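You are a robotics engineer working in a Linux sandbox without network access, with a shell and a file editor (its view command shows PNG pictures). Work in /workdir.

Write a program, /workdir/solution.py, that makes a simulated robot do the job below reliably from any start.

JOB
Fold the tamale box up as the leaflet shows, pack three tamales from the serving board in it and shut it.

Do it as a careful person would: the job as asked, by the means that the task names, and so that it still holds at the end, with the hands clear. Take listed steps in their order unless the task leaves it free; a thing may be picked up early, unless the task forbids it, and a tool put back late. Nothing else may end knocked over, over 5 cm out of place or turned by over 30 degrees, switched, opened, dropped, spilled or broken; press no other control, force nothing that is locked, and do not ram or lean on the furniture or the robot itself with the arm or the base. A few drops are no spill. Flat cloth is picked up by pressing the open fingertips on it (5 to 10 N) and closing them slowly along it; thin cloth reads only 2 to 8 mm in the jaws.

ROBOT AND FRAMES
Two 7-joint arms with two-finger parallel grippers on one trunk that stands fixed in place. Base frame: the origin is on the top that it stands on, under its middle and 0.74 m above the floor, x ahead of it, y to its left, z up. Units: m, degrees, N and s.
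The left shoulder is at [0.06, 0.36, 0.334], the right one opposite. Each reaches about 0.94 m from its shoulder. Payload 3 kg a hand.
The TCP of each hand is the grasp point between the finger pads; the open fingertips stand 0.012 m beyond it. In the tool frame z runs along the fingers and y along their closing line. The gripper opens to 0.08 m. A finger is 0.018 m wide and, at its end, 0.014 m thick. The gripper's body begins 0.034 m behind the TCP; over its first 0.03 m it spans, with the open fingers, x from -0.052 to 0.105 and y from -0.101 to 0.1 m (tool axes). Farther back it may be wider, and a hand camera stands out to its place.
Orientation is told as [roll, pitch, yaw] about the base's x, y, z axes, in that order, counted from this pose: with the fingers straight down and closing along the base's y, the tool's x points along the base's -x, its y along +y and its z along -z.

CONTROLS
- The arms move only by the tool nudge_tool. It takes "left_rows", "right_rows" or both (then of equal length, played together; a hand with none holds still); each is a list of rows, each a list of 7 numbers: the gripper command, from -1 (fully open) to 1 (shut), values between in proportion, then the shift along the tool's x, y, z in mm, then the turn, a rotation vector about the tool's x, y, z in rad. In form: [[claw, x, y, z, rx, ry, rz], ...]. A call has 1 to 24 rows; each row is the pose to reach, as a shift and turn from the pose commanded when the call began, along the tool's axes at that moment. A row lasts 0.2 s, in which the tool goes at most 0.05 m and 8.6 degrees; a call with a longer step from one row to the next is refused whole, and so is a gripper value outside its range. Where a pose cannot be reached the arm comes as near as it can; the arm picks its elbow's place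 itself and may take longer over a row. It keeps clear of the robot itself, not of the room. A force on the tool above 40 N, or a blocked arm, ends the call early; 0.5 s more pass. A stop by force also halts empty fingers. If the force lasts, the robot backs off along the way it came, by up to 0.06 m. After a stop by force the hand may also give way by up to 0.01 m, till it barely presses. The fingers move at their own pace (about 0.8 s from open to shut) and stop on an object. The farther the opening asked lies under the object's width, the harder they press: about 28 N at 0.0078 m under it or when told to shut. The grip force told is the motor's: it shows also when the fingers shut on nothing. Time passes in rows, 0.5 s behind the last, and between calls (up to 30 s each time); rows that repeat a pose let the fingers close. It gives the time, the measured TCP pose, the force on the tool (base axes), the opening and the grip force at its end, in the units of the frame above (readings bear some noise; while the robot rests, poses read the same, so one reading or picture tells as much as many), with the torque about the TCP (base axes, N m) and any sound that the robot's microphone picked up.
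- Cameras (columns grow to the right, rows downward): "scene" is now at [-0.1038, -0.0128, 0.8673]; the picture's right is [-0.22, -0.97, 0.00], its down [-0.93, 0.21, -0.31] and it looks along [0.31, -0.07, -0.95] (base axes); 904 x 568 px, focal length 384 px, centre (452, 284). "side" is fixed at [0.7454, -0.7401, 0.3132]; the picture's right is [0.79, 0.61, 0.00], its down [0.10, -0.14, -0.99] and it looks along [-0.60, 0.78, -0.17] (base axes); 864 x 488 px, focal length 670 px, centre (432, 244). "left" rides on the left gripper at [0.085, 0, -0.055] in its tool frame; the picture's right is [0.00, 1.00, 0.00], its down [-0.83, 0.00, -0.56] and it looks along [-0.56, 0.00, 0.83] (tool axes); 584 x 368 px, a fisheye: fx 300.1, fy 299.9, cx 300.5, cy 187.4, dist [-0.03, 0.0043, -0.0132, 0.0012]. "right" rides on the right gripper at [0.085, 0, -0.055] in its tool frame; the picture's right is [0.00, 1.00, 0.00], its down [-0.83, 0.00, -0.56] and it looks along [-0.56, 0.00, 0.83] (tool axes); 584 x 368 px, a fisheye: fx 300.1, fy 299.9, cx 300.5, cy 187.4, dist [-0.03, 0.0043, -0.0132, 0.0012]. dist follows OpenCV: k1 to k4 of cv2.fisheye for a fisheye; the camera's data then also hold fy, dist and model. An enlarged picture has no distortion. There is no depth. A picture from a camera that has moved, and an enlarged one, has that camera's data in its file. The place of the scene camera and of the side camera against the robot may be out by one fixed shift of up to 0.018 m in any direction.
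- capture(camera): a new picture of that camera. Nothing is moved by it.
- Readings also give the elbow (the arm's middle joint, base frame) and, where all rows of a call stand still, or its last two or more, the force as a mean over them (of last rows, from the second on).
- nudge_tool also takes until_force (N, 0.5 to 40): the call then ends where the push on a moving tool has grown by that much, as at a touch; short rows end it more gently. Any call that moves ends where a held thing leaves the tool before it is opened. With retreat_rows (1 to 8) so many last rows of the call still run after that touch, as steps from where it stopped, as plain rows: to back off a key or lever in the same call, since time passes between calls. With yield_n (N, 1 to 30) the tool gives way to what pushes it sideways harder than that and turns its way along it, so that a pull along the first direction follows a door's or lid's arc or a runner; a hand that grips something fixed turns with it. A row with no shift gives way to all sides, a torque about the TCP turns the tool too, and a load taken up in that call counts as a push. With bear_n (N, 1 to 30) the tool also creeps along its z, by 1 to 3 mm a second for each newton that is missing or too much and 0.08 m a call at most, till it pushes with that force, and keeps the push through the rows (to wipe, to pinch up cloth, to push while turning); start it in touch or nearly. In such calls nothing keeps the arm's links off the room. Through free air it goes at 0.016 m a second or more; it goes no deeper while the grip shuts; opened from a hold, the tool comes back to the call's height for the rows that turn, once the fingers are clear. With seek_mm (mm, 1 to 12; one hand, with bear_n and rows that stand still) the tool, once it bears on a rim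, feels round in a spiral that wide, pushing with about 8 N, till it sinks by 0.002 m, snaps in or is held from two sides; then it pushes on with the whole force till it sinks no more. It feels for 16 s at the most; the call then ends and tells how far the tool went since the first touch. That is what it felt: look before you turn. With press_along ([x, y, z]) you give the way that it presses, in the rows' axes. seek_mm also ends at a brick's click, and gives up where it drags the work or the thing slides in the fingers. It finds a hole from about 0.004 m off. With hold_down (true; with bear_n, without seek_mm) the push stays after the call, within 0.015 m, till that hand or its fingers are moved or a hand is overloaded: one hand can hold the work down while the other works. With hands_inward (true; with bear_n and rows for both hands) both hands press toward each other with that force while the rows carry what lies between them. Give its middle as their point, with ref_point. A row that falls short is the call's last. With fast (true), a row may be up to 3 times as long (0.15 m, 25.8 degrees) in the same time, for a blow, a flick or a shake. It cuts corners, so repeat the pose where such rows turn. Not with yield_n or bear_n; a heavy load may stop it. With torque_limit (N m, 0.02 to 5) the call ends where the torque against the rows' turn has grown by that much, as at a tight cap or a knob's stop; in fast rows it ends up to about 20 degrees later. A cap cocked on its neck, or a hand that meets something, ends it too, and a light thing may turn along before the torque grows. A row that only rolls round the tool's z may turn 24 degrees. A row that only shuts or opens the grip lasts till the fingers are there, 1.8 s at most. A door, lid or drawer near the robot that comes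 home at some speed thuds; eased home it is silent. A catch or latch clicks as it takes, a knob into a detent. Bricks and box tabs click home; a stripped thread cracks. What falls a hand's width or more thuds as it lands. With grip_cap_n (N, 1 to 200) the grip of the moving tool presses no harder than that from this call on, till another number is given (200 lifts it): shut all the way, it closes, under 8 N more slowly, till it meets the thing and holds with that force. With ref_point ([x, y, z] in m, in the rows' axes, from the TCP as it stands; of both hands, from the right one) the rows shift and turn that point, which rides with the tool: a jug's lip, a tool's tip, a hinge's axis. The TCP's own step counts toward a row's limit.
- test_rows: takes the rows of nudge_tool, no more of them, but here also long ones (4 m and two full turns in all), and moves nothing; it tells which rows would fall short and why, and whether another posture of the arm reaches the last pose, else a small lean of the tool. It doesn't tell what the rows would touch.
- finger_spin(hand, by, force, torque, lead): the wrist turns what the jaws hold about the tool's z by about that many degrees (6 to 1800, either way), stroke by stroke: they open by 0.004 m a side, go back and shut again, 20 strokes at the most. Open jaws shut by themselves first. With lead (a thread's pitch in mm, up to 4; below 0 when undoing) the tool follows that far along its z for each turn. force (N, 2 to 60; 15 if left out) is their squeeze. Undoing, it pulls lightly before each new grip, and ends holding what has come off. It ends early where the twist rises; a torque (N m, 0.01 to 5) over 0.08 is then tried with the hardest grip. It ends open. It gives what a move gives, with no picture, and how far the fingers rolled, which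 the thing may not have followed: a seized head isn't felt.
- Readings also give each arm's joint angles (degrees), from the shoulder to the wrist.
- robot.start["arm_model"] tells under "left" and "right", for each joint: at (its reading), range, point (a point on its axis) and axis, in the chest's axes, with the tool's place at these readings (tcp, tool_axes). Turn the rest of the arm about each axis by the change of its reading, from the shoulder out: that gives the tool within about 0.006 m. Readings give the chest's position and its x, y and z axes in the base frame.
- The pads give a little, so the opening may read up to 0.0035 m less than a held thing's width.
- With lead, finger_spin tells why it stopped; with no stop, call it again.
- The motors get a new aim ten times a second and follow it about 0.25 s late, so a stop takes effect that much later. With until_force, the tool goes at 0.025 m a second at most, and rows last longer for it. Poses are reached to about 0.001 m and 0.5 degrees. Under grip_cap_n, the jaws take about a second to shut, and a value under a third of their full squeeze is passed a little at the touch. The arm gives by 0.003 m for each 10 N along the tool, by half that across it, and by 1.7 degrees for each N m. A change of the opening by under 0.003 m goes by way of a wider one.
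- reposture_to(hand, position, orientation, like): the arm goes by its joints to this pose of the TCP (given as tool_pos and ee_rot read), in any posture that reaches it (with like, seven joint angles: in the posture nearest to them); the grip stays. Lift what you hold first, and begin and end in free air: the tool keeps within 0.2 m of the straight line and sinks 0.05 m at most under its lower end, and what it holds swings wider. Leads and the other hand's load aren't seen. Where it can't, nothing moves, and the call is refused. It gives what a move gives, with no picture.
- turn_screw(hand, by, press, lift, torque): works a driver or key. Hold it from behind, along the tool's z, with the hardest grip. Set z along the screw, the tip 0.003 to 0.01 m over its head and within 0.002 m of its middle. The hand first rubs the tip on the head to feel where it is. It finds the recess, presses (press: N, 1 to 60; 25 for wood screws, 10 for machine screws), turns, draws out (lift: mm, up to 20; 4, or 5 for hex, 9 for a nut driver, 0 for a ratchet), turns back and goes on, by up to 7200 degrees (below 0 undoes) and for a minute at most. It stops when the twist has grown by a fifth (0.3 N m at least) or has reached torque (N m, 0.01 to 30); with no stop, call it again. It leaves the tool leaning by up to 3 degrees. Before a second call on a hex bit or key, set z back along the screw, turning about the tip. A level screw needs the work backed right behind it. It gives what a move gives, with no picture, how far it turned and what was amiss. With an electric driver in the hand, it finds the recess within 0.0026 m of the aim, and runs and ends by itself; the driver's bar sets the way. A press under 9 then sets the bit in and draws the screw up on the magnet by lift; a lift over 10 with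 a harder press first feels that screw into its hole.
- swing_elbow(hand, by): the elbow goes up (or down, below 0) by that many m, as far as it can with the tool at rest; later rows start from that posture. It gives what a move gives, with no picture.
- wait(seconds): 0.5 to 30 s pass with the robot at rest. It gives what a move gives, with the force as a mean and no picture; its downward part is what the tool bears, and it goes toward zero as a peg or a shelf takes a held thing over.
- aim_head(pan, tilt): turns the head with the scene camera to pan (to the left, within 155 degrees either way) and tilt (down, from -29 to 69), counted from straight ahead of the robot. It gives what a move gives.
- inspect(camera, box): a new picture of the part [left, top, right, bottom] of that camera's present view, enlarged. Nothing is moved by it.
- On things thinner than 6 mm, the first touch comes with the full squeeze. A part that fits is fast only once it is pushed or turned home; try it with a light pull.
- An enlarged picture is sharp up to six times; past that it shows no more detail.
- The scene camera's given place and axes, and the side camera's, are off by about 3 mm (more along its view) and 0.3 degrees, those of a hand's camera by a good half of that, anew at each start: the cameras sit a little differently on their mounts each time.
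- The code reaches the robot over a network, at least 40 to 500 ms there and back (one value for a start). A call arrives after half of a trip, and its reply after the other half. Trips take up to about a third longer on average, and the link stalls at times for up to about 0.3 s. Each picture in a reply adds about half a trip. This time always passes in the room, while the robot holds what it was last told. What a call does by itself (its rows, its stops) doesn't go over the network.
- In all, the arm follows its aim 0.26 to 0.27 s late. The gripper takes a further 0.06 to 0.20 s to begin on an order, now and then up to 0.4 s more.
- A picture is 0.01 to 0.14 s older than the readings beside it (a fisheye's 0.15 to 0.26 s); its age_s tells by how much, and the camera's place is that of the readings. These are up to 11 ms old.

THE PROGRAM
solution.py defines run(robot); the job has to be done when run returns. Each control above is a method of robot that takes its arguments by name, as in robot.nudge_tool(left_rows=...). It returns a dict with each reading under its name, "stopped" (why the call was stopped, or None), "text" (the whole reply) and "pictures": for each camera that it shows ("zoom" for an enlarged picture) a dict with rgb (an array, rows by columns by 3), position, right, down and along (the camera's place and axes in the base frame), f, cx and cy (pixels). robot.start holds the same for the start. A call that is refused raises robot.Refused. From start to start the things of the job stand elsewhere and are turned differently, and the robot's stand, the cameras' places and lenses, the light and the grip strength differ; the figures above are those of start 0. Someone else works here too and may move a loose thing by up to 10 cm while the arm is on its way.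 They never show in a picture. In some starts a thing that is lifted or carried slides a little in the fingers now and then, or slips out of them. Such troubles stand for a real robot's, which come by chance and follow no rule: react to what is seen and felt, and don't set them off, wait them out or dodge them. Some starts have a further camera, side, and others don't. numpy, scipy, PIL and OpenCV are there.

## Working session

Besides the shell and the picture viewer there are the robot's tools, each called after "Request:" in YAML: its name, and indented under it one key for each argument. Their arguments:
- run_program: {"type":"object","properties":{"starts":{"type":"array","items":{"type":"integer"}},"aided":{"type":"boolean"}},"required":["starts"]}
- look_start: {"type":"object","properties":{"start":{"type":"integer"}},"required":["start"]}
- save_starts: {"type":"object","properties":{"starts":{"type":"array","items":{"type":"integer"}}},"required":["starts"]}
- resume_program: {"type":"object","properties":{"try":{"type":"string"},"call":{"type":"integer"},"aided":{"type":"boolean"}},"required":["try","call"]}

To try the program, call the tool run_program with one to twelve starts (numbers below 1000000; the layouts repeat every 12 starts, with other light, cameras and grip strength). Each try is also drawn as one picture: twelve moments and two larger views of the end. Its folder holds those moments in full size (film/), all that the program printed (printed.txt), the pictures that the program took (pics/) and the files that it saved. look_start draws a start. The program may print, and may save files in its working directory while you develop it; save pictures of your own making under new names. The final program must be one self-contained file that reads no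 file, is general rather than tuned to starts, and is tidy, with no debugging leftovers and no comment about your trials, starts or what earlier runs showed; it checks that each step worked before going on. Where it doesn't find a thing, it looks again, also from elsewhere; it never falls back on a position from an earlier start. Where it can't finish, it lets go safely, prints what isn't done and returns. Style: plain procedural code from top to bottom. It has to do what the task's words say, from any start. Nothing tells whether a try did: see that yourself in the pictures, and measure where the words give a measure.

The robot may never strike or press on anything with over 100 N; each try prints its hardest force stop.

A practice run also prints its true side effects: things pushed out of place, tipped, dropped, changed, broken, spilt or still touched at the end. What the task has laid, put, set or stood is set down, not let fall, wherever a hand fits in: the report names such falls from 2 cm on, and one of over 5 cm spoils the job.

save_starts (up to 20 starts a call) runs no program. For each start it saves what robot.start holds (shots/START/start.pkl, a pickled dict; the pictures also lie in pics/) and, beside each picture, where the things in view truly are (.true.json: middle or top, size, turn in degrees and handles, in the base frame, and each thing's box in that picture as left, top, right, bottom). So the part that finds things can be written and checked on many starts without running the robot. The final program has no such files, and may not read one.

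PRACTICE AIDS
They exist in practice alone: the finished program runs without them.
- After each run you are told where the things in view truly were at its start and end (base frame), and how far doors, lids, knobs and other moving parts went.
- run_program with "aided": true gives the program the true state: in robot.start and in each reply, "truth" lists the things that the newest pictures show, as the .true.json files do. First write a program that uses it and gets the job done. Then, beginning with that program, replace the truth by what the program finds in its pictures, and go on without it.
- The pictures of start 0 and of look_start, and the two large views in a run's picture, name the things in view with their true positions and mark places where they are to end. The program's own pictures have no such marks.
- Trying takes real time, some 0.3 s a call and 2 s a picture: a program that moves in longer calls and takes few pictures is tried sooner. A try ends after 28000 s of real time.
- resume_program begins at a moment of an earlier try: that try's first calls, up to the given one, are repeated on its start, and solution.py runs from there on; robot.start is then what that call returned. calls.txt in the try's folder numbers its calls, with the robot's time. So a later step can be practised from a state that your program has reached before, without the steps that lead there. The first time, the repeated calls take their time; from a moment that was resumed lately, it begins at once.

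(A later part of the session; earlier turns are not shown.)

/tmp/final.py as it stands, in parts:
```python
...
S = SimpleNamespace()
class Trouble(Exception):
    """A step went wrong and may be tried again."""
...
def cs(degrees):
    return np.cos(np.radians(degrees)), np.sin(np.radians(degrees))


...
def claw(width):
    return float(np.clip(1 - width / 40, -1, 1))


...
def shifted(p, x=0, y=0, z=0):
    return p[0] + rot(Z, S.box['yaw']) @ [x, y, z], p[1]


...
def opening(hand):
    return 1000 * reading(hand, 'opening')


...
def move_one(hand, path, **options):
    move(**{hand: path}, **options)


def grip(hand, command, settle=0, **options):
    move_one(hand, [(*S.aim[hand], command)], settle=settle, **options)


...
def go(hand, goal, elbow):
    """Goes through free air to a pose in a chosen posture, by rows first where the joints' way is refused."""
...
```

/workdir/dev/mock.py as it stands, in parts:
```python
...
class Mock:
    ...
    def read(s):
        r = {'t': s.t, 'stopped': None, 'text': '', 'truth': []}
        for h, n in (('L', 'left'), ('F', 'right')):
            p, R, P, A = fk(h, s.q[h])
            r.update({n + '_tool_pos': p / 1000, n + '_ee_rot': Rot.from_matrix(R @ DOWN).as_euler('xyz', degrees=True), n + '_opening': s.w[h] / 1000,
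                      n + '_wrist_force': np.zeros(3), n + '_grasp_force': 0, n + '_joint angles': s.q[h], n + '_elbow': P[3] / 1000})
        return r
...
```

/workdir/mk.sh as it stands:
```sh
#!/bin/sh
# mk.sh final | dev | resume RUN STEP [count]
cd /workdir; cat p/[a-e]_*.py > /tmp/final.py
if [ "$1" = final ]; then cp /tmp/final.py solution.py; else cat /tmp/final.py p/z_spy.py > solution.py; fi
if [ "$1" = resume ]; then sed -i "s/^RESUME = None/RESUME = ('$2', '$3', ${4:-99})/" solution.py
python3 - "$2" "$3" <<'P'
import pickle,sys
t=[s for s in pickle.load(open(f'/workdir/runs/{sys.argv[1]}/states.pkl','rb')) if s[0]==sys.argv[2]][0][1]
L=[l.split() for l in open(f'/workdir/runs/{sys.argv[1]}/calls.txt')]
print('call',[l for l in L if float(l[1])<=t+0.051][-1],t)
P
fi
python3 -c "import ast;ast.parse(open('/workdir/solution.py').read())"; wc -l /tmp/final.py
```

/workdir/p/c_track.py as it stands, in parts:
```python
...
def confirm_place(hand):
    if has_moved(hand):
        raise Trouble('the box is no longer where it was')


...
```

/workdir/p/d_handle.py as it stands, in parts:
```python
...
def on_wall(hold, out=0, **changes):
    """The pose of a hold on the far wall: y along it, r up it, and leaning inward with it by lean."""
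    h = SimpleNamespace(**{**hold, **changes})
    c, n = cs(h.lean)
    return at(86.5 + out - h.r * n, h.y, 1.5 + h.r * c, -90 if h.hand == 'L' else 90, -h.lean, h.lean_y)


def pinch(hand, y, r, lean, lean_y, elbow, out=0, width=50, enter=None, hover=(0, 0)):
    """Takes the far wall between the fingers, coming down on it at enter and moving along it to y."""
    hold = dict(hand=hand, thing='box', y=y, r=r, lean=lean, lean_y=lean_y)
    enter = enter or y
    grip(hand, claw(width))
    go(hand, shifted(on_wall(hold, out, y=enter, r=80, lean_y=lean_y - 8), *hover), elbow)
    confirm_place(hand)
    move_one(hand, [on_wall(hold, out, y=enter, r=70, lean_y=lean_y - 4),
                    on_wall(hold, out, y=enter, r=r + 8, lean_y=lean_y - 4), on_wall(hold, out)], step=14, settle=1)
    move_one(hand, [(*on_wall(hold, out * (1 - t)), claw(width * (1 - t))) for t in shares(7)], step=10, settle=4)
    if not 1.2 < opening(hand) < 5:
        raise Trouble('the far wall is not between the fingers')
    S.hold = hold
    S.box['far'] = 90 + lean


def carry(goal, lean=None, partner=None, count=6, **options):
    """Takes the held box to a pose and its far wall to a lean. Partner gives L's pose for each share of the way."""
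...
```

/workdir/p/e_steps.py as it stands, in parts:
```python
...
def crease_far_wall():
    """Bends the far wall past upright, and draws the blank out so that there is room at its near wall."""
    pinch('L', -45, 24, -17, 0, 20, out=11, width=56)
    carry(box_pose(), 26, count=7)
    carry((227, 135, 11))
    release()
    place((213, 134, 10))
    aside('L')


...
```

```bash
cd /workdir; cat p/b_vision.py; cat p/c_track.py
```

```text
# ---------------------------------------------------------------- the box as hinged panels, 3 mm thick

def symmetric(points):
    return points + [(-x, y) for x, y in points[::-1]]


def flipped(points, sign_x, sign_y=1):
    return [(sign_x * x, sign_y * y) for x, y in points]


SIDE = [(86.5, -70.7), (139.2, -70.7), (139.2, 70.7), (86.5, 70.7)]
EAR = [(89.2, 70.7), (137.4, 70.7), (137.4, 110.3), (127.3, 130.3), (89.2, 130.3)]
WING = [(82, 133.4), (90, 135.9), (99.5, 141.1), (109.6, 152.6), (117.7, 165.1), (126.5, 182.4), (126.5, 241.1),
        (82, 258.4)]
# name: (the panel it hangs on, the point of its crease nearest to the origin, its outline in the flat blank)
PANELS = {
    'floor': (None, None, symmetric([(86.5, -74), (86.5, 74)])),
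    'far': ('floor', (86.5, 0), SIDE),
    'near': ('floor', (-86.5, 0), flipped(SIDE, -1)),
    'far_front_ear': ('far', (0, -70.7), flipped(EAR, 1, -1)),
    'near_front_ear': ('near', (0, -70.7), flipped(EAR, -1, -1)),
    'far_back_ear': ('far', (0, 70.7), EAR),
    'near_back_ear': ('near', (0, 70.7), flipped(EAR, -1)),
    'front': ('floor', (0, -74), symmetric([(86.5, -127.1), (86.5, -74)])),
    'rim': ('front', (0, -127.1), symmetric([(83, -133.9), (83, -127.1)])),
    'inner': ('rim', (0, -133.9), symmetric([(81.1, -184.4), (82.9, -133.9)])),
    'back': ('floor', (0, 74), symmetric([(86.5, 74), (86.5, 127)])),
    'lid': ('back', (0, 127), symmetric([(82.4, 127), (82.4, 265.2)])),
    'far_wing': ('lid', (82, 0), WING),
    'near_wing': ('lid', (-82, 0), flipped(WING, -1)),
    'flap': ('lid', (0, 265.2), symmetric([(76.5, 265.2), (65.5, 309.4)])),
}


def build_model():
    """The panels' bounding planes, and marks along the borders of their faces with the normals and panel of each."""
    planes = np.tile([0, 0, 1.0, -3], (len(PANELS), 10, 1))
    planes[:, 1] = 0, 0, -1, 0
    marks = []
    for k, (_, _, outline) in enumerate(PANELS.values()):
        corners = np.c_[outline, np.zeros(len(outline))]
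        for j, (a, b) in enumerate(zip(corners, np.roll(corners, 1, 0))):
            normal = unit(np.cross(b - a, Z))
            normal *= np.sign(normal @ (a - corners.mean(0)))
            planes[k, j + 2] = *normal, -normal @ a
            count = max(1, int(np.linalg.norm(b - a) / 5))
            for x, y, _ in a + np.outer(shares(count) - 0.5 / count, b - a):
                on_tab = y < -184 and 27 < abs(x) < 68
                marks += [(x, y, z, *normal, 0, 0, z / 1.5 - 1, k) for z in (0, 3) if not on_tab]
    marks = np.array(marks)
    beyond = np.c_[marks[:, :2] + 0.8 * marks[:, 3:5], np.full(len(marks), 1.5), np.ones(len(marks))]
    is_cut = ((planes @ beyond.T).max(1) > 0).all(0)
    return planes, marks[:, :3], marks[:, 3:6], marks[:, 6:9], marks[:, 9].astype(int), is_cut


PLANES, MARKS, EDGE_NORMALS, FACE_NORMALS, OWNER, IS_CUT = build_model()


def frames(box):
    """The rotations and shifts that take the panels from the flat blank to their places."""
    found = {'floor': box_frame(box)}
    for name, (parent, crease, _) in list(PANELS.items())[1:]:
        R, t = found[parent]
        pivot = np.array([*crease, 1.5])
        turn = rot(unit(np.cross(pivot, Z)), box[name])
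        found[name] = R @ turn, t + R @ (pivot - turn @ pivot)
    return [np.array(values) for values in zip(*found.values())]


def turned(R, vectors):
    return np.einsum('nij,nj->ni', R[OWNER], vectors)


def placed(panels):
    return turned(panels[0], MARKS) + panels[1][OWNER]


def hanging_on(name):
    """The numbers of a panel and of all that hang on it."""
    children = [child for child, (parent, _, _) in PANELS.items() if parent == name]
    return [list(PANELS).index(name)] + [k for child in children for k in hanging_on(child)]


def first_hit(panels, eye, points):
    """Where the rays from an eye through points first meet the card: 1 is at the point, inf is never."""
    R, t = panels
    normals = np.einsum('kij,kpj->kpi', R, PLANES[..., :3])
    height = dot(normals, (eye - t)[:, None]) + PLANES[..., 3]
    rate = normals @ (points - eye).T
    crossing = -height[..., None] / np.where(np.abs(rate) < 1e-9, 1e-9, rate)
    enter, leave = np.where(rate < 0, crossing, 0).max(1), np.where(rate >= 0, crossing, np.inf).min(1)
    return np.where(enter < leave, enter, np.inf).min(0)


# ---------------------------------------------------------------- pictures

MAST = [((22, 0, 0), (22, 0, 25), 52), ((5, 0, 140), (62, 0, 140), 31), ((15, 0, 20), (15, 0, 140), 25),
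        ((10, 0, 140), (-110, 0, 600), 22)]


def robot_capsules(camera):
    """Capsules (end, end, radius) round the parts of the robot that can hide something from a camera."""
    parts = list(MAST)
    for hand in 'LF':
        joints = chain(hand, np.array(reading(hand, 'joint angles')))[2]
        p, R = measured(hand)
        half = opening(hand) / 2
        parts += [(joints[1] * [1, 1, 0] - 30 * X, joints[1], 95), (joints[1], joints[3], 90)]
        parts += [(p + R @ [0, s * (half + 7), 5], p + R @ [0, s * (half + 20), -35], 17) for s in (-1, 1)]
        if hand != camera:
            parts += [(joints[3], joints[5], 95), (joints[5], p - 150 * R[:, 2], 62),
                      (p + R @ [0, -75, -70], p + R @ [0, 75, -70], 44),
                      (p + R @ [-35, 0, -65], p + R @ [85, 0, -65], 28)]
    return parts


def hidden(view, points):
    distance = np.linalg.norm(points - view.eye, axis=-1)
    ray = (points - view.eye) / distance[..., None]
    covered = np.zeros(distance.shape, bool)
    for a, b, radius in view.capsules:
        a, b = a - view.eye, np.subtract(b, a)
        along = ray @ b
        near = a + np.clip(((ray @ a) * along - a @ b) / np.maximum(b @ b - along ** 2, 1e-6), 0, 1)[..., None] * b
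        covered |= np.linalg.norm(near - np.clip(dot(near, ray), 0, distance)[..., None] * ray, axis=-1) < radius
    return covered


def correct(view):
    """Sets a view's eye and axes from the picture's data and what is known of its camera's seat."""
    error, data = S.seats[view.camera], view.data
    view.eye = 1000 * S.M @ data['position'] + view.mount @ error[:3]
    view.axes = rot(view.mount @ error[3:], 1) @ S.M @ np.array([data['right'], data['down'], data['along']]).T


def make_view(camera, data):
    """A picture with three layers: light, redness, and tint (1 on card, 0 on grey things and on the board)."""
    r, g, b = np.log(cv2.GaussianBlur(data['rgb'].astype(np.float32), (0, 0), 0.7) + 4).transpose(2, 0, 1)
    warm, red, lit = r - b, cv2.GaussianBlur(r + b - 2 * g, (0, 0), 1), g >= min(np.log(35), np.median(g))
    grey = lit & (np.abs(warm - np.percentile(warm[lit], 25)) < 0.04)
    warm, red = warm - np.median(warm[grey]), red - np.median(red[grey])
    view = SimpleNamespace(camera=camera, data=data, capsules=robot_capsules(camera), light=g, red=red,
                           mount=np.eye(3) if camera == 'S' else measured(camera)[1],
                           tint=np.clip((warm - 8 * np.maximum(red - 0.01, 0)) / 0.39, 0, 1.3))
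    correct(view)
    return view


def pixels(view, points):
    d, data = (points - view.eye) @ view.axes, view.data
    if data.get('model') == 'fisheye':
        off = np.hypot(d[..., 0], d[..., 1]) + 1e-9
        angle = np.arctan2(off, d[..., 2])
        scale = np.where(angle < 1.05, angle * np.polyval([*data['dist'][::-1], 1], angle ** 2), 1e3) / off
    else:
        scale = 1 / np.maximum(d[..., 2], 1e-3)
    return d[..., :2] * scale[..., None] * [data['f'], data.get('fy', data['f'])] + [data['cx'], data['cy']]


def sample(view, layer, points):
    """A layer's values at a table of points; nan outside the picture."""
    if not points.size:
        return np.zeros(points.shape[:2])
    uv = np.clip(pixels(view, points), -9, 9999).astype(np.float32)
    return cv2.remap(layer, uv[..., 0], uv[..., 1], cv2.INTER_LINEAR, borderValue=np.nan)


def look(camera):
    """A new view from a hand's camera, or the whole view of the scene camera ('S')."""
    name = S.arm.get(camera, 'scene')
    return make_view(camera, S.robot.capture(camera=name)['pictures'][name])


def close_look(point=None):
    """An enlarged view from the scene camera, of the box unless a point is given."""
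    if point is None:
        marks = placed(frames(S.box))
        point = (marks.min(0) + marks.max(0)) / 2
    size = np.array(S.scene.data['rgb'].shape[1::-1])
    half = np.minimum(S.scene.data['f'] * np.array([0.36, 0.252]), size / 2)
    middle = np.clip(pixels(S.scene, np.array(point, float)), half, size - half)
    reply = S.robot.inspect(camera='scene', box=[int(v) for v in (*(middle - half), *(middle + half))])
    return make_view('S', reply['pictures']['zoom'])


# ---------------------------------------------------------------- fitting the model to pictures

def silhouette(view, panels, margin, among=True):
    """The marks on the box's outline in a view: their numbers, their places and the way out from each."""
    points = placed(panels)
    ray = unit(points - view.eye)
    edge, face = turned(panels[0], EDGE_NORMALS), turned(panels[0], FACE_NORMALS)
    out = unit(np.cross(np.cross(edge, face), ray))
    out *= np.sign(dot(out, edge + face))[:, None]
    keep = np.flatnonzero(among & (dot(edge, ray) * dot(face, ray) < 0))
    for gap in (0.6, margin):
        keep = keep[np.isinf(first_hit(panels, view.eye, points[keep] + gap * out[keep]))]
    keep = keep[~hidden(view, points[keep])]
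    return keep, points[keep], out[keep]


def edge_offsets(view, points, out, span):
    """For each point: how far out the card's tint ends, how clearly (nan outside the picture) and how noisily."""
    pixel = np.linalg.norm(points - view.eye, axis=1) / view.data['f']
    step = np.maximum(0.5 * pixel, span / 16)
    ticks = np.outer(step, np.arange(-22, 23))
    line = points[:, None] + ticks[..., None] * out[:, None]
    side = np.cross(out, unit(points - view.eye))[:, None]
    tint = np.mean([sample(view, view.tint, line + s * side) for s in (-1.5, 0, 1.5)], axis=0)
    seen, tint = np.isfinite(tint).all(1), np.nan_to_num(tint)
    weights = enumerate((0.3, 0.3, 0.2, 0.12, 0.08), 1)
    drop = sum(weight * (tint[:, 5 - k:40 - k] - tint[:, 5 + k:40 + k]) for k, weight in weights)
    best = np.argmax((drop * np.exp(-0.5 * (ticks[:, 5:-5] / span) ** 2))[:, 1:-1], axis=1) + 1
    a, b, c = (drop[np.arange(len(best)), best + k] for k in (-1, 0, 1))
    offset = step * (best - 17 + np.clip(0.5 * (a - c) / np.minimum(a - 2 * b + c, -1e-6), -1, 1))
    return offset, np.where(seen, np.clip((b - 0.18) / 0.2, 0, 1), np.nan), np.hypot(0.4, 0.4 * pixel)


def fit(views, guess, spread, spans=(8, 5, 3, 2, 2), cameras=''):
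    """Fits the box's values named in spread (how far each may be off), and the seats of the cameras named.

    Returns the box, and the share of its outline in sight that the pictures confirm.
    """
    box = dict(guess)
    seats = [v for camera in cameras for v in [10 if camera == 'S' else 1.5] * 3 + [0.3 if camera == 'S' else 0.2] * 3]
    loose = np.array([*spread.values(), *seats], float)
    for span in spans:
        panels = frames(box)
        rates = np.stack([placed(frames({**box, k: box[k] + 0.1})) - placed(panels) for k in spread], axis=2) / 0.1
        rows = []
        for view in views:
            keep, points, out = silhouette(view, panels, span + 1)
            by_seat = -np.c_[out @ view.mount, np.radians(np.cross(points - view.eye, out)) @ view.mount]
            rows.append(np.column_stack([*edge_offsets(view, points, out, span), np.einsum('ni,nik->nk', out, rates[keep]),
                                         *(by_seat * (camera == view.camera) for camera in cameras)]))
        rows = np.vstack(rows)
        rows = rows[np.isfinite(rows[:, 1])]
        (offset, clear, noise), slopes = rows[:, :3].T, rows[:, 3:]
        moved = np.array([*(box[k] - guess[k] for k in spread), *(v for camera in cameras for v in S.seats[camera])])
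        change = np.zeros(len(loose))
        for _ in range(6):
            weight = 0.2 * clear / noise ** 2 / (1 + ((offset - slopes @ change) / (noise + span / 2.5)) ** 2) ** 2
            change = np.linalg.solve(slopes.T * weight @ slopes + np.diag(loose ** -2),
                                     slopes.T @ (weight * offset) - moved / loose ** 2)
        for k, value in zip(spread, change):
            box[k] += value
        for camera, value in zip(cameras, change[len(spread):].reshape(-1, 6)):
            S.seats[camera] = S.seats[camera] + value
        for view in views:
            correct(view)
    agree = (np.abs(offset - slopes @ change) < 1 + noise) & (clear > 0.5)
    return box, agree.sum() / max(len(agree), 50)


def level_grid(x, y, z, reach, cell):
    ticks = np.arange(-reach, reach + 1, cell, dtype=float)
    return np.stack(np.broadcast_arrays(x + ticks[None], y + ticks[:, None], z), axis=2)


def search(view, box, reach, turn):
    """The box shifted and turned to where its outline best covers the card-coloured part of a view from above."""
    cell, half = 4, 360
    grid = level_grid(box['x'], box['y'], 0, half + reach, cell)
    card = np.nan_to_num(np.clip((sample(view, view.tint, grid) - 0.55) / 0.2, -0.4, 1)) * ~hidden(view, grid)
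    found = []
    for yaw in box['yaw'] + np.arange(-turn, turn + 1, 3):
        points = placed(frames({**box, 'yaw': yaw}))
        shadow = view.eye + (points - view.eye) * view.eye[2] / (view.eye[2] - points[:, 2:])
        shadow = np.int32(16 * (shadow[:, :2] - [box['x'], box['y']] + half) / cell)
        shape = np.zeros((2 * half // cell + 1,) * 2, np.float32)
        for k in range(len(PANELS)):
            cv2.fillConvexPoly(shape, cv2.convexHull(shadow[OWNER == k]), 1, shift=4)
        shape = cv2.erode(shape, np.ones((2, 2)))
        shape = 2.5 * shape - 1.5 * cv2.dilate(shape, np.ones((11, 11)))
        _, score, _, (u, v) = cv2.minMaxLoc(cv2.matchTemplate(np.float32(card), shape, cv2.TM_CCORR))
        found.append((score, box['x'] + cell * u - reach, box['y'] + cell * v - reach, yaw))
    return {**box, **dict(zip(POSE, max(found)[1:]))}


def evidence(views, box, name):
    """How well a panel and those that hang on it match the pictures, by their outline and their cut edges."""
    panels = frames(box)
    moving = np.isin(OWNER, hanging_on(name))
    cut = moving & IS_CUT & (MARKS[:, 2] > 0)
    middles = (placed(panels) - 1.5 * turned(panels[0], FACE_NORMALS))[cut]
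    along = turned(panels[0], np.cross(EDGE_NORMALS, Z))[cut]
    total = 0
    for view in views:
        distance = np.linalg.norm(middles - view.eye, axis=1)
        across = np.cross(along, unit(middles - view.eye))
        shown = (first_hit(panels, view.eye, middles) > 1 - 7 / distance) & ~hidden(view, middles)
        light = sample(view, view.light, middles[:, None] + unit(across)[:, None] * np.linspace(-2.5, 2.5, 7)[:, None])
        total += np.nansum(shown * np.linalg.norm(across, axis=1) * (np.minimum(np.ptp(light, axis=1), 0.45) - 0.2))
        _, points, out = silhouette(view, panels, 4, moving)
        tint = np.minimum(sample(view, view.tint, points[:, None] + out[:, None] * np.array([[-3], [-1.5], [1.5], [3]])), 1)
        total += 0.4 * np.nansum(tint @ [0.5, 0.5, -0.5, -0.5] - 0.3)
    return total


def scan(views, box, **angles):
    """The box with some creases set to those of the given angles that the pictures bear out best."""
    choices = [{**box, **dict(zip(angles, values))} for values in itertools.product(*angles.values())]
    return max(choices, key=lambda choice: evidence(views, choice, next(iter(angles))))


def find_leaflet(views):
    """Middle (x, y) and yaw of the foot of the leaflet's face, or None if it does not stand ahead of the robot."""
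    t = np.linspace(0.04, 0.96, 12)
    border = np.r_[np.c_[np.linspace(-195, 195, 24), np.zeros(24)], np.c_[0 * t - 210, 297 * t], np.c_[0 * t + 210, 297 * t]]
    inward = np.repeat([[0, 1], [1, 0], [-1, 0]], [24, 12, 12], axis=0)
    face = np.array([Y, [0.451, 0, 0.893]])
    best = 360, 200, 0
    for counts, sizes, gap in (((24, 20, 15), (5, 8, 2), 6), ((5, 5, 5), (1.5, 3, 0.7), 3), ((4, 3, 4), (0.5, 1.5, 0.25), 1.8)):
        xs, ys, yaws = (value + size * np.arange(-n, n + 1) for value, n, size in zip(best, counts, sizes))
        spots = np.stack(np.meshgrid(xs, ys, [0]), axis=-1).reshape(-1, 1, 3)
        found = []
        for yaw in yaws:
            inner, outer = (spots + (border + s * gap * inward) @ face @ rot(Z, yaw).T for s in (1, -1))
            steps = [sample(view, view.light, inner) - sample(view, view.light, outer) for view in views]
            scores = np.nan_to_num(np.clip(steps, -0.1, 0.2)).mean((0, 2))
            found.append((scores.max(), *spots[np.argmax(scores), 0, :2], yaw))
        score, *best = max(found)
    return best if score > 0.038 else None


def find_tamales(view, x, y, reach):
    """Up to three tamales round a place, as (x, y, yaw): yellow bars, less red than what lies round them."""
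    cell, half = 2, 70
    grid = level_grid(x, y, 23, half + reach, cell)
    yellow = np.float32(np.nan_to_num(np.clip(-sample(view, view.red, grid), 0.09, 0.22), nan=0.09))
    local = level_grid(0, 0, 0, half, cell)
    yaws, scores = np.arange(-90, 90, 3), []
    for yaw in yaws:
        across, along, _ = np.abs(local @ rot(Z, yaw)).transpose(2, 0, 1)
        distance = np.hypot(across, np.maximum(along - 35, 0))
        bar, ring = distance < 18, (distance >= 18) & (distance < 27)
        scores.append(cv2.matchTemplate(yellow, np.float32(bar / bar.sum() - ring / ring.sum()), cv2.TM_CCORR))
    best, spots = np.max(scores, axis=0), level_grid(x, y, 23, reach, cell)
    found = []
    while len(found) < 3 and best.max() > 0.04:
        v, u = np.unravel_index(np.argmax(best), best.shape)
        yaw = yaws[np.argmax([score[v, u] for score in scores])]
        found.append((*spots[v, u, :2], yaw))
        across, along, _ = np.abs((spots - spots[v, u]) @ rot(Z, yaw)).transpose(2, 0, 1)
        best[(across < 30) & (along < 85)] = 0
    return found



# ---------------------------------------------------------------- keeping track of the box

def measure(views, guess, creases=(), **spread):
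    """The box near a guess with the named creases at the angles seen, and the share of its outline confirmed."""
    def refined(box, *free):
        return fit(views, box, dict(x=5, y=5, yaw=2, **spread, **dict.fromkeys(free, 3)), spans=(6, 3, 2, 2))

    box = fit(views, guess, dict(x=15, y=15, yaw=5, **spread), spans=(14, 9, 5, 3))[0]
    for crease in creases:
        choices = box, scan(views, box, **{crease: np.arange(-20, 131, 3)})
        box = max((refined(choice, crease) for choice in choices), key=lambda result: result[1])[0]
    return refined(box, *creases)


def find_box(views, creases=(), reach=120, turn=30):
    """As measure, searching round about in the first view if the box is not plainly where it was."""
    found = [measure(views, S.box, creases)]
    if found[0][1] < 0.7:
        found.append(measure(views, search(views[0], S.box, reach, turn), creases))
    return max(found, key=lambda result: result[1])


def follow_slip(*creases):
    """Measures the held box, and how it now lies in the fingers."""
    views = [close_look(), look('L'), look('F')]
    hold = S.hold
    spread = dict(up=10, pitch=8) if S.box['up'] > 20 else {}
    slips = [(0, 0), (10, 6), (10, -6), (20, 12)] if spread else [(0, 0)]
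    guesses = [{**S.box, 'up': S.box['up'] - drop, 'pitch': S.box['pitch'] - droop} for drop, droop in slips]
    box, share = max((measure(views, guess, creases, **spread) for guess in guesses), key=lambda result: result[1])
    if share < 0.3:
        raise Trouble('the box does not lie in the fingers as it should')
    S.box.update({crease: box[crease] for crease in creases})
    if spread and (abs(box['pitch'] - S.box['pitch']) > 3.5 or abs(box['up'] - S.box['up']) > 6):
        wanted = box_pose()
        hold['lean_y'] += box['pitch'] - S.box['pitch']
        S.box = box
        _, hold['y'], height = tip(S.aim[hold['hand']])
        hold['r'] = height - 1.5
        carry(wanted)


def locate(*creases):
    """Finds the box and the angles of the creases named. If it is not seen, it looks again from elsewhere."""
    if S.hold:
        return follow_slip(*creases)
    box, share = find_box([close_look()], creases)
    if share < 0.5:
        clear_hands()
        box, share = find_box([look('S')], creases, 220, 180)
        box, share = measure([close_look(box_frame(box)[1])], box, creases)
    if share < 0.5:
        move(F=[pose(300, -60, 330, 90)], settle=1)
        box, share = find_box([look('F'), look('S')], creases, 220, 180)
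        aside('F')
    if share < 0.4:
        raise Unfinished('the box is not to be seen')
    S.box = box


def has_moved(hand):
    """Looks once more from a hand that is about to touch the box, and notes the new place if it has moved."""
    box, share = find_box([close_look(), look(hand)])
    change = [box[key] - S.box[key] for key in POSE]
    if share < 0.5 or np.hypot(*change[:2]) < 4 and abs(change[2]) < 2.5:
        return False
    S.box = box
    return True


def confirm_place(hand):
    if has_moved(hand):
        raise Trouble('the box is no longer where it was')


def is_near(x, y, yaw, distance, angle):
    return np.hypot(S.box['x'] - x, S.box['y'] - y) < distance and abs(S.box['yaw'] - yaw) < angle


def find_blank():
    """Finds the flat blank with the scene camera, and sets the work frame by the way that it lies."""
    for pan in (None, 30, -30):
        if pan:
            S.last = S.robot.aim_head(pan=pan, tilt=69)
        set_mirror(1)
        S.scene = look('S')
        box = search(S.scene, {**dict.fromkeys((*POSE, *PANELS), 0.0), 'x': 200}, 280, 180)
        if abs(box['yaw']) > 90:
            set_mirror(-1)
            S.scene = make_view('S', S.scene.data)
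            box.update(y=-box['y'], yaw=(360 - box['yaw']) % 360 - 180)
        S.box = box
        S.box, share = measure([close_look()], box)
        if share > 0.5:
            return
    raise Unfinished('the blank is not to be seen')


def look_around():
    """Views of the table from the scene camera and from four places of the hands."""
    views = [close_look(), look('L')]
    for goal in (pose(300, -150, 320, 90), pose(330, 20, 320, 170)):
        move(F=[goal], settle=1)
        views.append(look('F'))
    move(F=[pose(330, -260, 300, 30)])
    move(L=[pose(360, 60, 340, -170)], settle=1)
    views.append(look('L'))
    move(L=[pose(470, 380, 340, -60)], settle=1)
    return views


def calibrate(views):
    """Learns from views of the blank how the cameras sit. It tells whether all views agree."""
    seen = find_box(views[:1])[0]
    box = fit(views[1:], seen, dict(x=30, y=30, yaw=5), spans=(25, 18, 12, 8, 5, 3))[0]
    S.seats['S'][:2] += [box['x'] - seen['x'], box['y'] - seen['y']]
    correct(views[0])
    S.box = fit(views, box, dict(x=20, y=20, yaw=5), spans=(6, 4, 3, 2, 2, 2), cameras='SLF')[0]
    return all(fit([view], S.box, dict(x=0.5), spans=(3,))[1] > 0.5 for view in (views[0], views[3], views[4]))


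def push_leaflet(x, y, yaw, distance):
    def finger(ahead, z):
        p, R = pose(ahead, 0, z, 0, -20)
        return rot(Z, yaw) @ p + [x, y, 0], rot(Z, yaw) @ R, OPEN

    move(F=[pose(300, 40, 260, 60), finger(-30, 110), finger(-20, 18)], step=25, settle=1)
    move(F=[finger(distance - 1, 18)], step=4, settle=2)
    move(F=[finger(distance - 25, 22), finger(distance - 40, 110), pose(300, 40, 240, 20)], step=25)
    move(F=[pose(330, -260, 300, 30)])


def survey():
    """Finds the blank, calibrates the cameras on it, and pushes the leaflet back a little if it is in the way."""
    move(**{hand: [(np.r_[S.aim[hand][0][:2], 345], S.aim[hand][1])] for hand in 'LF'})
    move(L=[pose(470, 380, 340, -60)], F=[pose(470, -380, 340, 60)], settle=1)
    find_blank()
    first = None
    for _ in range(5):
        S.seats = {camera: np.zeros(6) for camera in 'SLF'}
        views = look_around()
        if not calibrate(views):
            continue
        leaflet = find_leaflet(views[:4])
        if not leaflet:
            break
        x, y, yaw = leaflet
        first = first or x
        foot = min(x - (end - y) * np.tan(np.radians(yaw)) for end in (60, 260))
        distance = min(43 - (x - first), 372 - foot)
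        if distance < 7:
            break
        push_leaflet(x, y, yaw, distance)
    else:
        raise Unfinished('the views of the table do not agree')
    move(L=[pose(330, 20, 300, -20), pose(280, 0, 130, -20)])
    go('L', pose(280, 20, 130, -20, 10), 25)
    aside('L')
    move(F=[pose(250, -60, 200, 20), pose(170, 70, 100, 20)])
    go('F', pose(170, 70, 100, 20), 20)
    locate()
```

```bash
cd /workdir; cat p/z_spy.py; ls runs | tail -20; grep -n -A22 "== crease the far" runs/083_start17/log.txt | head -60
```

```text
# ================================================================ PRACTICE WRAPPER (not part of the final program)
import pickle, sys, time, copy, traceback
exec(open('/workdir/v/truth.py').read())
W = SimpleNamespace(truth={}, T=None, looks=[], states=[], seen={}, say=print, step='survey', notes=[])
RESUME = None
def log(*a): open('log.txt', 'a').write(' '.join(map(str, a)) + '\n')
def print(*a): log('PRINT', *a); W.say(f"[{S.last['t']:.0f}]", *a)
class Spy:
    def __init__(s, robot): s.r = robot; s.Refused = robot.Refused; s.start = {'arm_model': pickle.load(open('/workdir/shots/0/start.pkl', 'rb'))['arm_model'], **robot.start}; s.note(robot.start)
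    def note(s, r):
        tr = r.get('truth')
        if not tr: return
        W.fresh = {t['name'] for t in tr}
        for t in tr: W.truth[t['name']] = t
        W.tam = [t for t in tr if t['name'] == 'tamale']
    def __getattr__(s, name):
        def call(**kw):
            try: r = getattr(s.r, name)(**kw)
            except s.Refused as e: log('   REFUSED', name, str(e)[:120]); raise
            s.note(r)
            if r.get('stopped') and 'as much as was asked' not in r['stopped']: log('   STOP', r['stopped'][8:110])
            for k in r:
                if 'out of reach' in k: log('   SHORT', k[:5], str(r[k])[:120])
            if r.get('heard'): log('   HEARD', r['heard'][:60])
            return r
        return call
def true_box(exact=False):
    return truth_of([t for t in W.truth.values() if not exact or t['name'] in W.fresh or t['name'] == 'tamale box'], S.mirror, truth_of(W.truth.values(), S.mirror, exact=False), exact) if 'tamale box' in W.truth else None
def short(k): return k.replace('near', 'N').replace('far', 'F').replace('_front_ear', 'fe').replace('_back_ear', 'be').replace('_wing', 'w')
def state():
    T = true_box()
    if not T: return ''
    out = [f'{short(k)}={T[k]:.0f}' for k in PANELS if abs(T[k]) > 1.5 and (abs(T[k] - W.seen.get(k, 0)) > 1.5)]
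    W.seen.update({k: T[k] for k in PANELS if abs(T[k] - W.seen.get(k, 0)) > 1.5})
    for k in ('box leaflet', 'serving board'):
        if k in W.truth:
            c = 1000 * np.array(W.truth[k]['centre'])
            if np.abs(c - W.seen.setdefault(k, c)).max() > 1.5: out.append(f'MOVED {k} {r1(c - W.seen[k])}'); W.seen[k] = c
    return ' '.join(out) + f" box={T['x']:.0f},{T['y']:.0f},{T['yaw']:.0f}" + (f" up={T['up']:.0f}" if T['up'] > 2 else '') + (f" tilt={T['tilt']}" if T['tilt'] else '')
def caller():
    f = sys._getframe(2)
    while f.f_code.co_name in ('move_one', 'grip', 'move', 'go', 'aside', 'lift', 'carry', 'spied_move', 'spied_go'): f = f.f_back
    return f'{f.f_code.co_name}:{f.f_lineno}'
def i3(v): return ','.join(f'{x:.0f}' for x in v)
_move, _go, _make_view, _locate, _has_moved, _measure, _find_tamales, _find_leaflet, _achieve, _run, _calibrate = move, go, make_view, locate, has_moved, measure, find_tamales, find_leaflet, achieve, run, calibrate
def spied_move(**kw):
    tag = caller()
    try: _move(**kw)
    finally: log(f"{tag} t={S.last['t']:.0f}", *[f"{h}={i3(tip(measured(h)))} f={i3(force(h))} w={opening(h):.1f}" for h in 'LF' if kw.get(h)], '|', state())
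def spied_go(hand, goal, elbow):
    tag = caller(); like = joints_for(hand, goal, elbow)
    try: _go(hand, goal, elbow)
    finally:
        q = np.array(reading(hand, 'joint angles'))
        log(f"{tag} t={S.last['t']:.0f} go {hand}", f'POSTURE {i3(like)} is {i3(q)}' if np.abs(q - like).max() > 15 else '', '|', state())
move, go = spied_move, spied_go
def make_view(camera, data):
    W.looks.append(dict(tag=W.step, pics={camera: {**data, 'rgb': cv2.imencode('.png', data['rgb'])[1]}}, truth=list(W.truth.values()), tam=getattr(W, 'tam', []), m=S.mirror, box=dict(S.box), seats=copy.deepcopy(S.seats), t=S.last['t'], hold=copy.copy(S.hold),
                        q={h: np.array(reading(h, 'joint angles')) for h in 'LF'}, tool={h: measured(h) for h in 'LF'}, w={h: opening(h) for h in 'LF'}))
    return _make_view(camera, data)
def versus(box, creases=()):
    T = true_box(True)
    if not T: return 'at ' + r1([box[k] for k in POSE]) + ' ' + ' '.join(f'{short(k)}={box[k]:.0f}' for k in creases)
    return 'err ' + r1([box[k] - T[k] for k in POSE[:5 if S.hold else 3]]) + ' ' + ' '.join(f'{short(k)}={box[k]:.0f}({T[k]:.0f})' for k in creases)
def measure(views, guess, creases=(), **spread):
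    t = time.process_time(); box, share = _measure(views, guess, creases, **spread)
    log(f"   measure #{len(W.looks) - 1} {''.join(v.camera for v in views)} share={share:.2f}", versus(box, creases), f'cpu={time.process_time() - t:.1f}'); return box, share
def calibrate(views):
    ok = _calibrate(views); log('   calibrate', ok, versus(S.box), r1(S.seats['S'])); return ok
def has_moved(hand):
    r = _has_moved(hand)
    if r: print('(moved)', W.step)
    return r
def find_leaflet(views):
    r = _find_leaflet(views); log('   leaflet', r and r1(r)); return r
def find_tamales(view, *a):
    r = _find_tamales(view, *a); log(f'   tamales #{len(W.looks) - 1}', *map(i3, r), '| true', *[i3([1000 * t['centre'][0], 1000 * S.mirror * t['centre'][1], (S.mirror * t['yaw'] + 90) % 180 - 90, 1000 * t['centre'][2]]) for t in getattr(W, 'tam', [])]); return r
def achieve(what, step, least):
    W.step = what; log('==', what, f"t={S.last['t']}")
    W.states.append((what, S.last['t'], copy.deepcopy({k: v for k, v in vars(S).items() if k not in ('robot', 'last')}))); W.states[-1][2]['scene'] = SimpleNamespace(**{**vars(S.scene), 'light': 0, 'red': 0, 'tint': 0, 'data': {**S.scene.data, 'rgb': np.zeros((*S.scene.data['rgb'].shape[:2], 0))}})
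    _achieve(what, step, least)
def run(robot):
    global survey
    if RESUME:
        what, t, saved = [s for s in pickle.load(open(f'/workdir/runs/{RESUME[0]}/states.pkl', 'rb')) if s[0] == RESUME[1]][0]
        del STEPS[:[s[0] for s in STEPS].index(what)]
        if len(RESUME) > 2: del STEPS[RESUME[2]:]
        def survey(): vars(S).update(saved)
    try: _run(Spy(robot))
    except Exception: log(traceback.format_exc()); W.say(traceback.format_exc()[-700:])
    finally:
        pickle.dump(W.looks, open('looks.pkl', 'wb')); pickle.dump(W.states, open('states.pkl', 'wb'))
        W.seen = {}; log('END', state())
082_start16
082_start17
082_start18
082_start20
082_start21
082_start22
082_start23
082_start31
083_start12
083_start13
083_start14
083_start15
083_start16
083_start17
083_start18
083_start19
083_start20
083_start21
083_start22
083_start23
61:== crease the far wall t=152.3
62-pinch:902 t=155 L=168,64,270 f=-0,-0,0 w=56.6 |  box=168,122,1
63-pinch:903 t=158 go L  |  box=168,122,1
64-   measure #21 SL share=0.92 err [0.2 0.7 -0.2]  cpu=0.2
65-pinch:905 t=161 L=105,-45,24 f=1,0,0 w=56.6 |  box=168,122,1
66-pinch:907 t=164 L=94,-45,29 f=-0,4,17 w=7.4 | F=50 box=150,123,0
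67-PRINT Trying to crease the far wall: the far wall is not between the fingers.
68-withdraw:986 t=166 L=94,-44,29 f=-0,0,2 w=18.9 | F=44 box=150,123,0
69-withdraw:987 t=168 L=111,-45,82 f=-0,0,0 w=18.9 | F=42 box=149,123,-1
70-withdraw:990 t=170 L=111,-45,114 f=0,0,1 w=18.9 |  box=149,123,-1
71-clear_hands:1001 t=172 go L  |  box=149,123,-1
72-   measure #22 S share=0.98 err [-0.0 0.4 -0.2] F=43(42) cpu=0.6
73-pinch:902 t=175 L=185,69,270 f=0,-0,-0 w=56.0 |  box=149,123,-1
74-pinch:903 t=178 go L  |  box=149,123,-1
75-   measure #24 SL share=0.92 err [0.1 0.5 -0.2]  cpu=0.2
76-pinch:905 t=181 L=105,-45,24 f=0,0,0 w=56.0 |  box=149,123,-1
77-pinch:907 t=184 L=93,-45,29 f=0,4,16 w=7.8 | F=50 box=131,124,-2
78-PRINT Trying to crease the far wall: the far wall is not between the fingers.
79-withdraw:986 t=186 L=93,-45,31 f=-1,0,3 w=19.8 | F=45 box=131,123,-3
80-withdraw:987 t=189 L=111,-44,81 f=-0,1,0 w=19.8 | F=42 box=131,123,-3
81-withdraw:990 t=190 L=110,-45,115 f=1,-0,-0 w=19.8 |  box=131,123,-3
82-clear_hands:1001 t=192 go L  |  box=131,123,-3
83-   measure #25 S share=0.97 err [0.1 0.6 -0.2] F=43(42) cpu=0.5
```

```bash
cd /workdir; python3 - <<'P'
import re
s=open('p/d_handle.py').read()
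old=s[s.index("    enter = enter or y\n"):s.index("    if not 1.2 < opening(hand) < 5:\n        raise Trouble('the far wall")]
new='''    enter = enter or y

    def closing(gap):
        """The jaws stand a slanting wall up as they close, and the hand rises with it."""
        slant = min(max(90 + lean - S.box['far'], 0), np.degrees(np.arcsin(np.clip((gap - 3) / (52 - r), 0, 1))))
        return (*shifted(on_wall(hold, out * gap / width), z=r * (cs(lean - slant)[0] - cs(lean)[0])), claw(gap))

    grip(hand, claw(width))
    go(hand, shifted(on_wall(hold, out, y=enter, r=80, lean_y=lean_y - 8), *hover), elbow)
    confirm_place(hand)
    move_one(hand, [on_wall(hold, out, y=enter, r=70, lean_y=lean_y - 4),
                    on_wall(hold, out, y=enter, r=r + 8, lean_y=lean_y - 4), closing(width)], step=14, settle=1)
    move_one(hand, [closing(gap) for gap in (*np.linspace(width, 24, 4), 24, 24, *range(20, -1, -4))], settle=4)
'''
s=s.replace(old,new)
open('p/d_handle.py','w').write(s)
s=open('p/e_steps.py').read()
s=s.replace("pinch('L', -45, 24, -17, 0, 20, out=11, width=56)","pinch('L', -45, 24, 0, 0, 20, out=14, width=72)")
open('p/e_steps.py','w').write(s)
P
./mk.sh resume 083_start17 "crease the far wall" 99
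```

```text
call ['66', '152.3', 's', 'reposture_to'] 152.3
1484 /tmp/final.py
```

Request:
resume_program:
  try: "083_start17"
  call: 66
  aided: true

```text
start 17: the program ran to its end; ended at 916 s after 333 calls; force stops 0; side effects: none; picture: runs/084_start17/film.png
truly, at the start (base frame, m): tamale box middle [0.189, -0.141, 0.002], turned -176.0 degrees; tamale middle [0.146, 0.195, 0.022], turned -180.0 degrees; tamale box inside top [0.189, -0.143, 0.003], turned -176.0 degrees; tamale middle [0.064, 0.195, 0.022], turned 175.0 degrees; tamale middle [0.228, 0.195, 0.022], turned -175.0 degrees; box leaflet middle [0.451, -0.234, 0.133], turned -87.0 degrees; tamale box left side middle [0.302, -0.133, 0.002], turned to -0.0 degrees (shut 90.0, open 0.0); door lever middle [0.772, 0.612, 0.281], turned to -0.0 degrees (shut 0.0, open 40.0); tamale box left back ear middle [0.309, -0.233, 0.002], turned to 0.0 degrees (shut 90.0, open 0.0); tamale box left front ear middle [0.294, -0.033, 0.002], turned to -0.0 degrees (shut 90.0, open 0.0); tamale box left lid wing middle [0.305, -0.333, 0.002], turned to 0.0 degrees (shut 90.0, open 0.0); tamale box back wall middle [0.196, -0.242, 0.002], turned to -0.0 degrees (shut 90.0, open 0.0); tamale box front wall middle [0.181, -0.04, 0.002], turned to -0.0 degrees (shut 90.0, open 0.0); tamale box wall top middle [0.179, -0.011, 0.002], turned to -0.0 degrees (shut 90.0, open 0.0); tamale box inner wall middle [0.177, 0.019, 0.002], turned to -0.0 degrees (shut 90.0, open 0.0); tamale box lid middle [0.203, -0.337, 0.002], turned to 0.0 degrees (shut 90.0, open 0.0)
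truly, at the end (base frame, m): tamale box middle [0.248, 0.045, 0.002], turned -178.0 degrees; tamale middle [0.303, 0.043, 0.013], turned -178.0 degrees; tamale box inside top [0.248, 0.043, 0.003], turned -178.0 degrees; tamale middle [0.19, 0.041, 0.013], turned -178.0 degrees; tamale middle [0.247, 0.042, 0.013], turned -178.0 degrees; tamale box wall top middle [0.246, 0.116, 0.055], turned to 83.6 degrees (shut 90.0, open 0.0); tamale box left front ear middle [0.303, 0.117, 0.028], turned to 89.6 degrees (shut 90.0, open 0.0); tamale box front wall middle [0.246, 0.119, 0.028], turned to 89.5 degrees (shut 90.0, open 0.0); tamale box inner wall middle [0.246, 0.112, 0.029], turned to 95.5 degrees (shut 90.0, open 0.0); tamale box lid flap middle [0.246, 0.107, 0.032], turned to 87.2 degrees (shut 90.0, open 0.0); box leaflet middle [0.477, -0.232, 0.133], turned -87.0 degrees; tamale box left lid wing middle [0.328, 0.043, 0.034], turned to 94.9 degrees (shut 90.0, open 0.0); tamale box left side middle [0.334, 0.047, 0.028], turned to 89.3 degrees (shut 90.0, open 0.0); tamale box right front ear middle [0.188, 0.114, 0.028], turned to 89.6 degrees (shut 90.0, open 0.0); tamale box lid middle [0.248, 0.038, 0.054], turned to 92.6 degrees (shut 90.0, open 0.0); serving board middle [0.146, 0.195, 0.006], turned -90.0 degrees
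truly, parts that move: tamale box left side turns from 90 (shut) to 0 (open) degrees: -0 at the start, -0 to 108.3 on the way, 89.3 at the end; door lever turns from 0 (shut) to 40 (open) degrees: -0 at the start, -0 to -0 on the way, -0 at the end; tamale box left back ear turns from 90 (shut) to 0 (open) degrees: 0 at the start, 0 to 171.4 on the way, 89.9 at the end; tamale box left front ear turns from 90 (shut) to 0 (open) degrees: -0 at the start, -0 to 130.4 on the way, 89.6 at the end; tamale box left lid wing turns from 90 (shut) to 0 (open) degrees: 0 at the start, 0 to 172 on the way, 94.9 at the end; tamale box back wall turns from 90 (shut) to 0 (open) degrees: -0 at the start, -2.5 to 90.5 on the way, 87.8 at the end; tamale box front wall turns from 90 (shut) to 0 (open) degrees: -0 at the start, -5.3 to 90.5 on the way, 89.5 at the end; tamale box wall top turns from 90 (shut) to 0 (open) degrees: -0 at the start, -0 to 97.9 on the way, 83.6 at the end
[916] The box is folded, packed with three tamales and shut.
```

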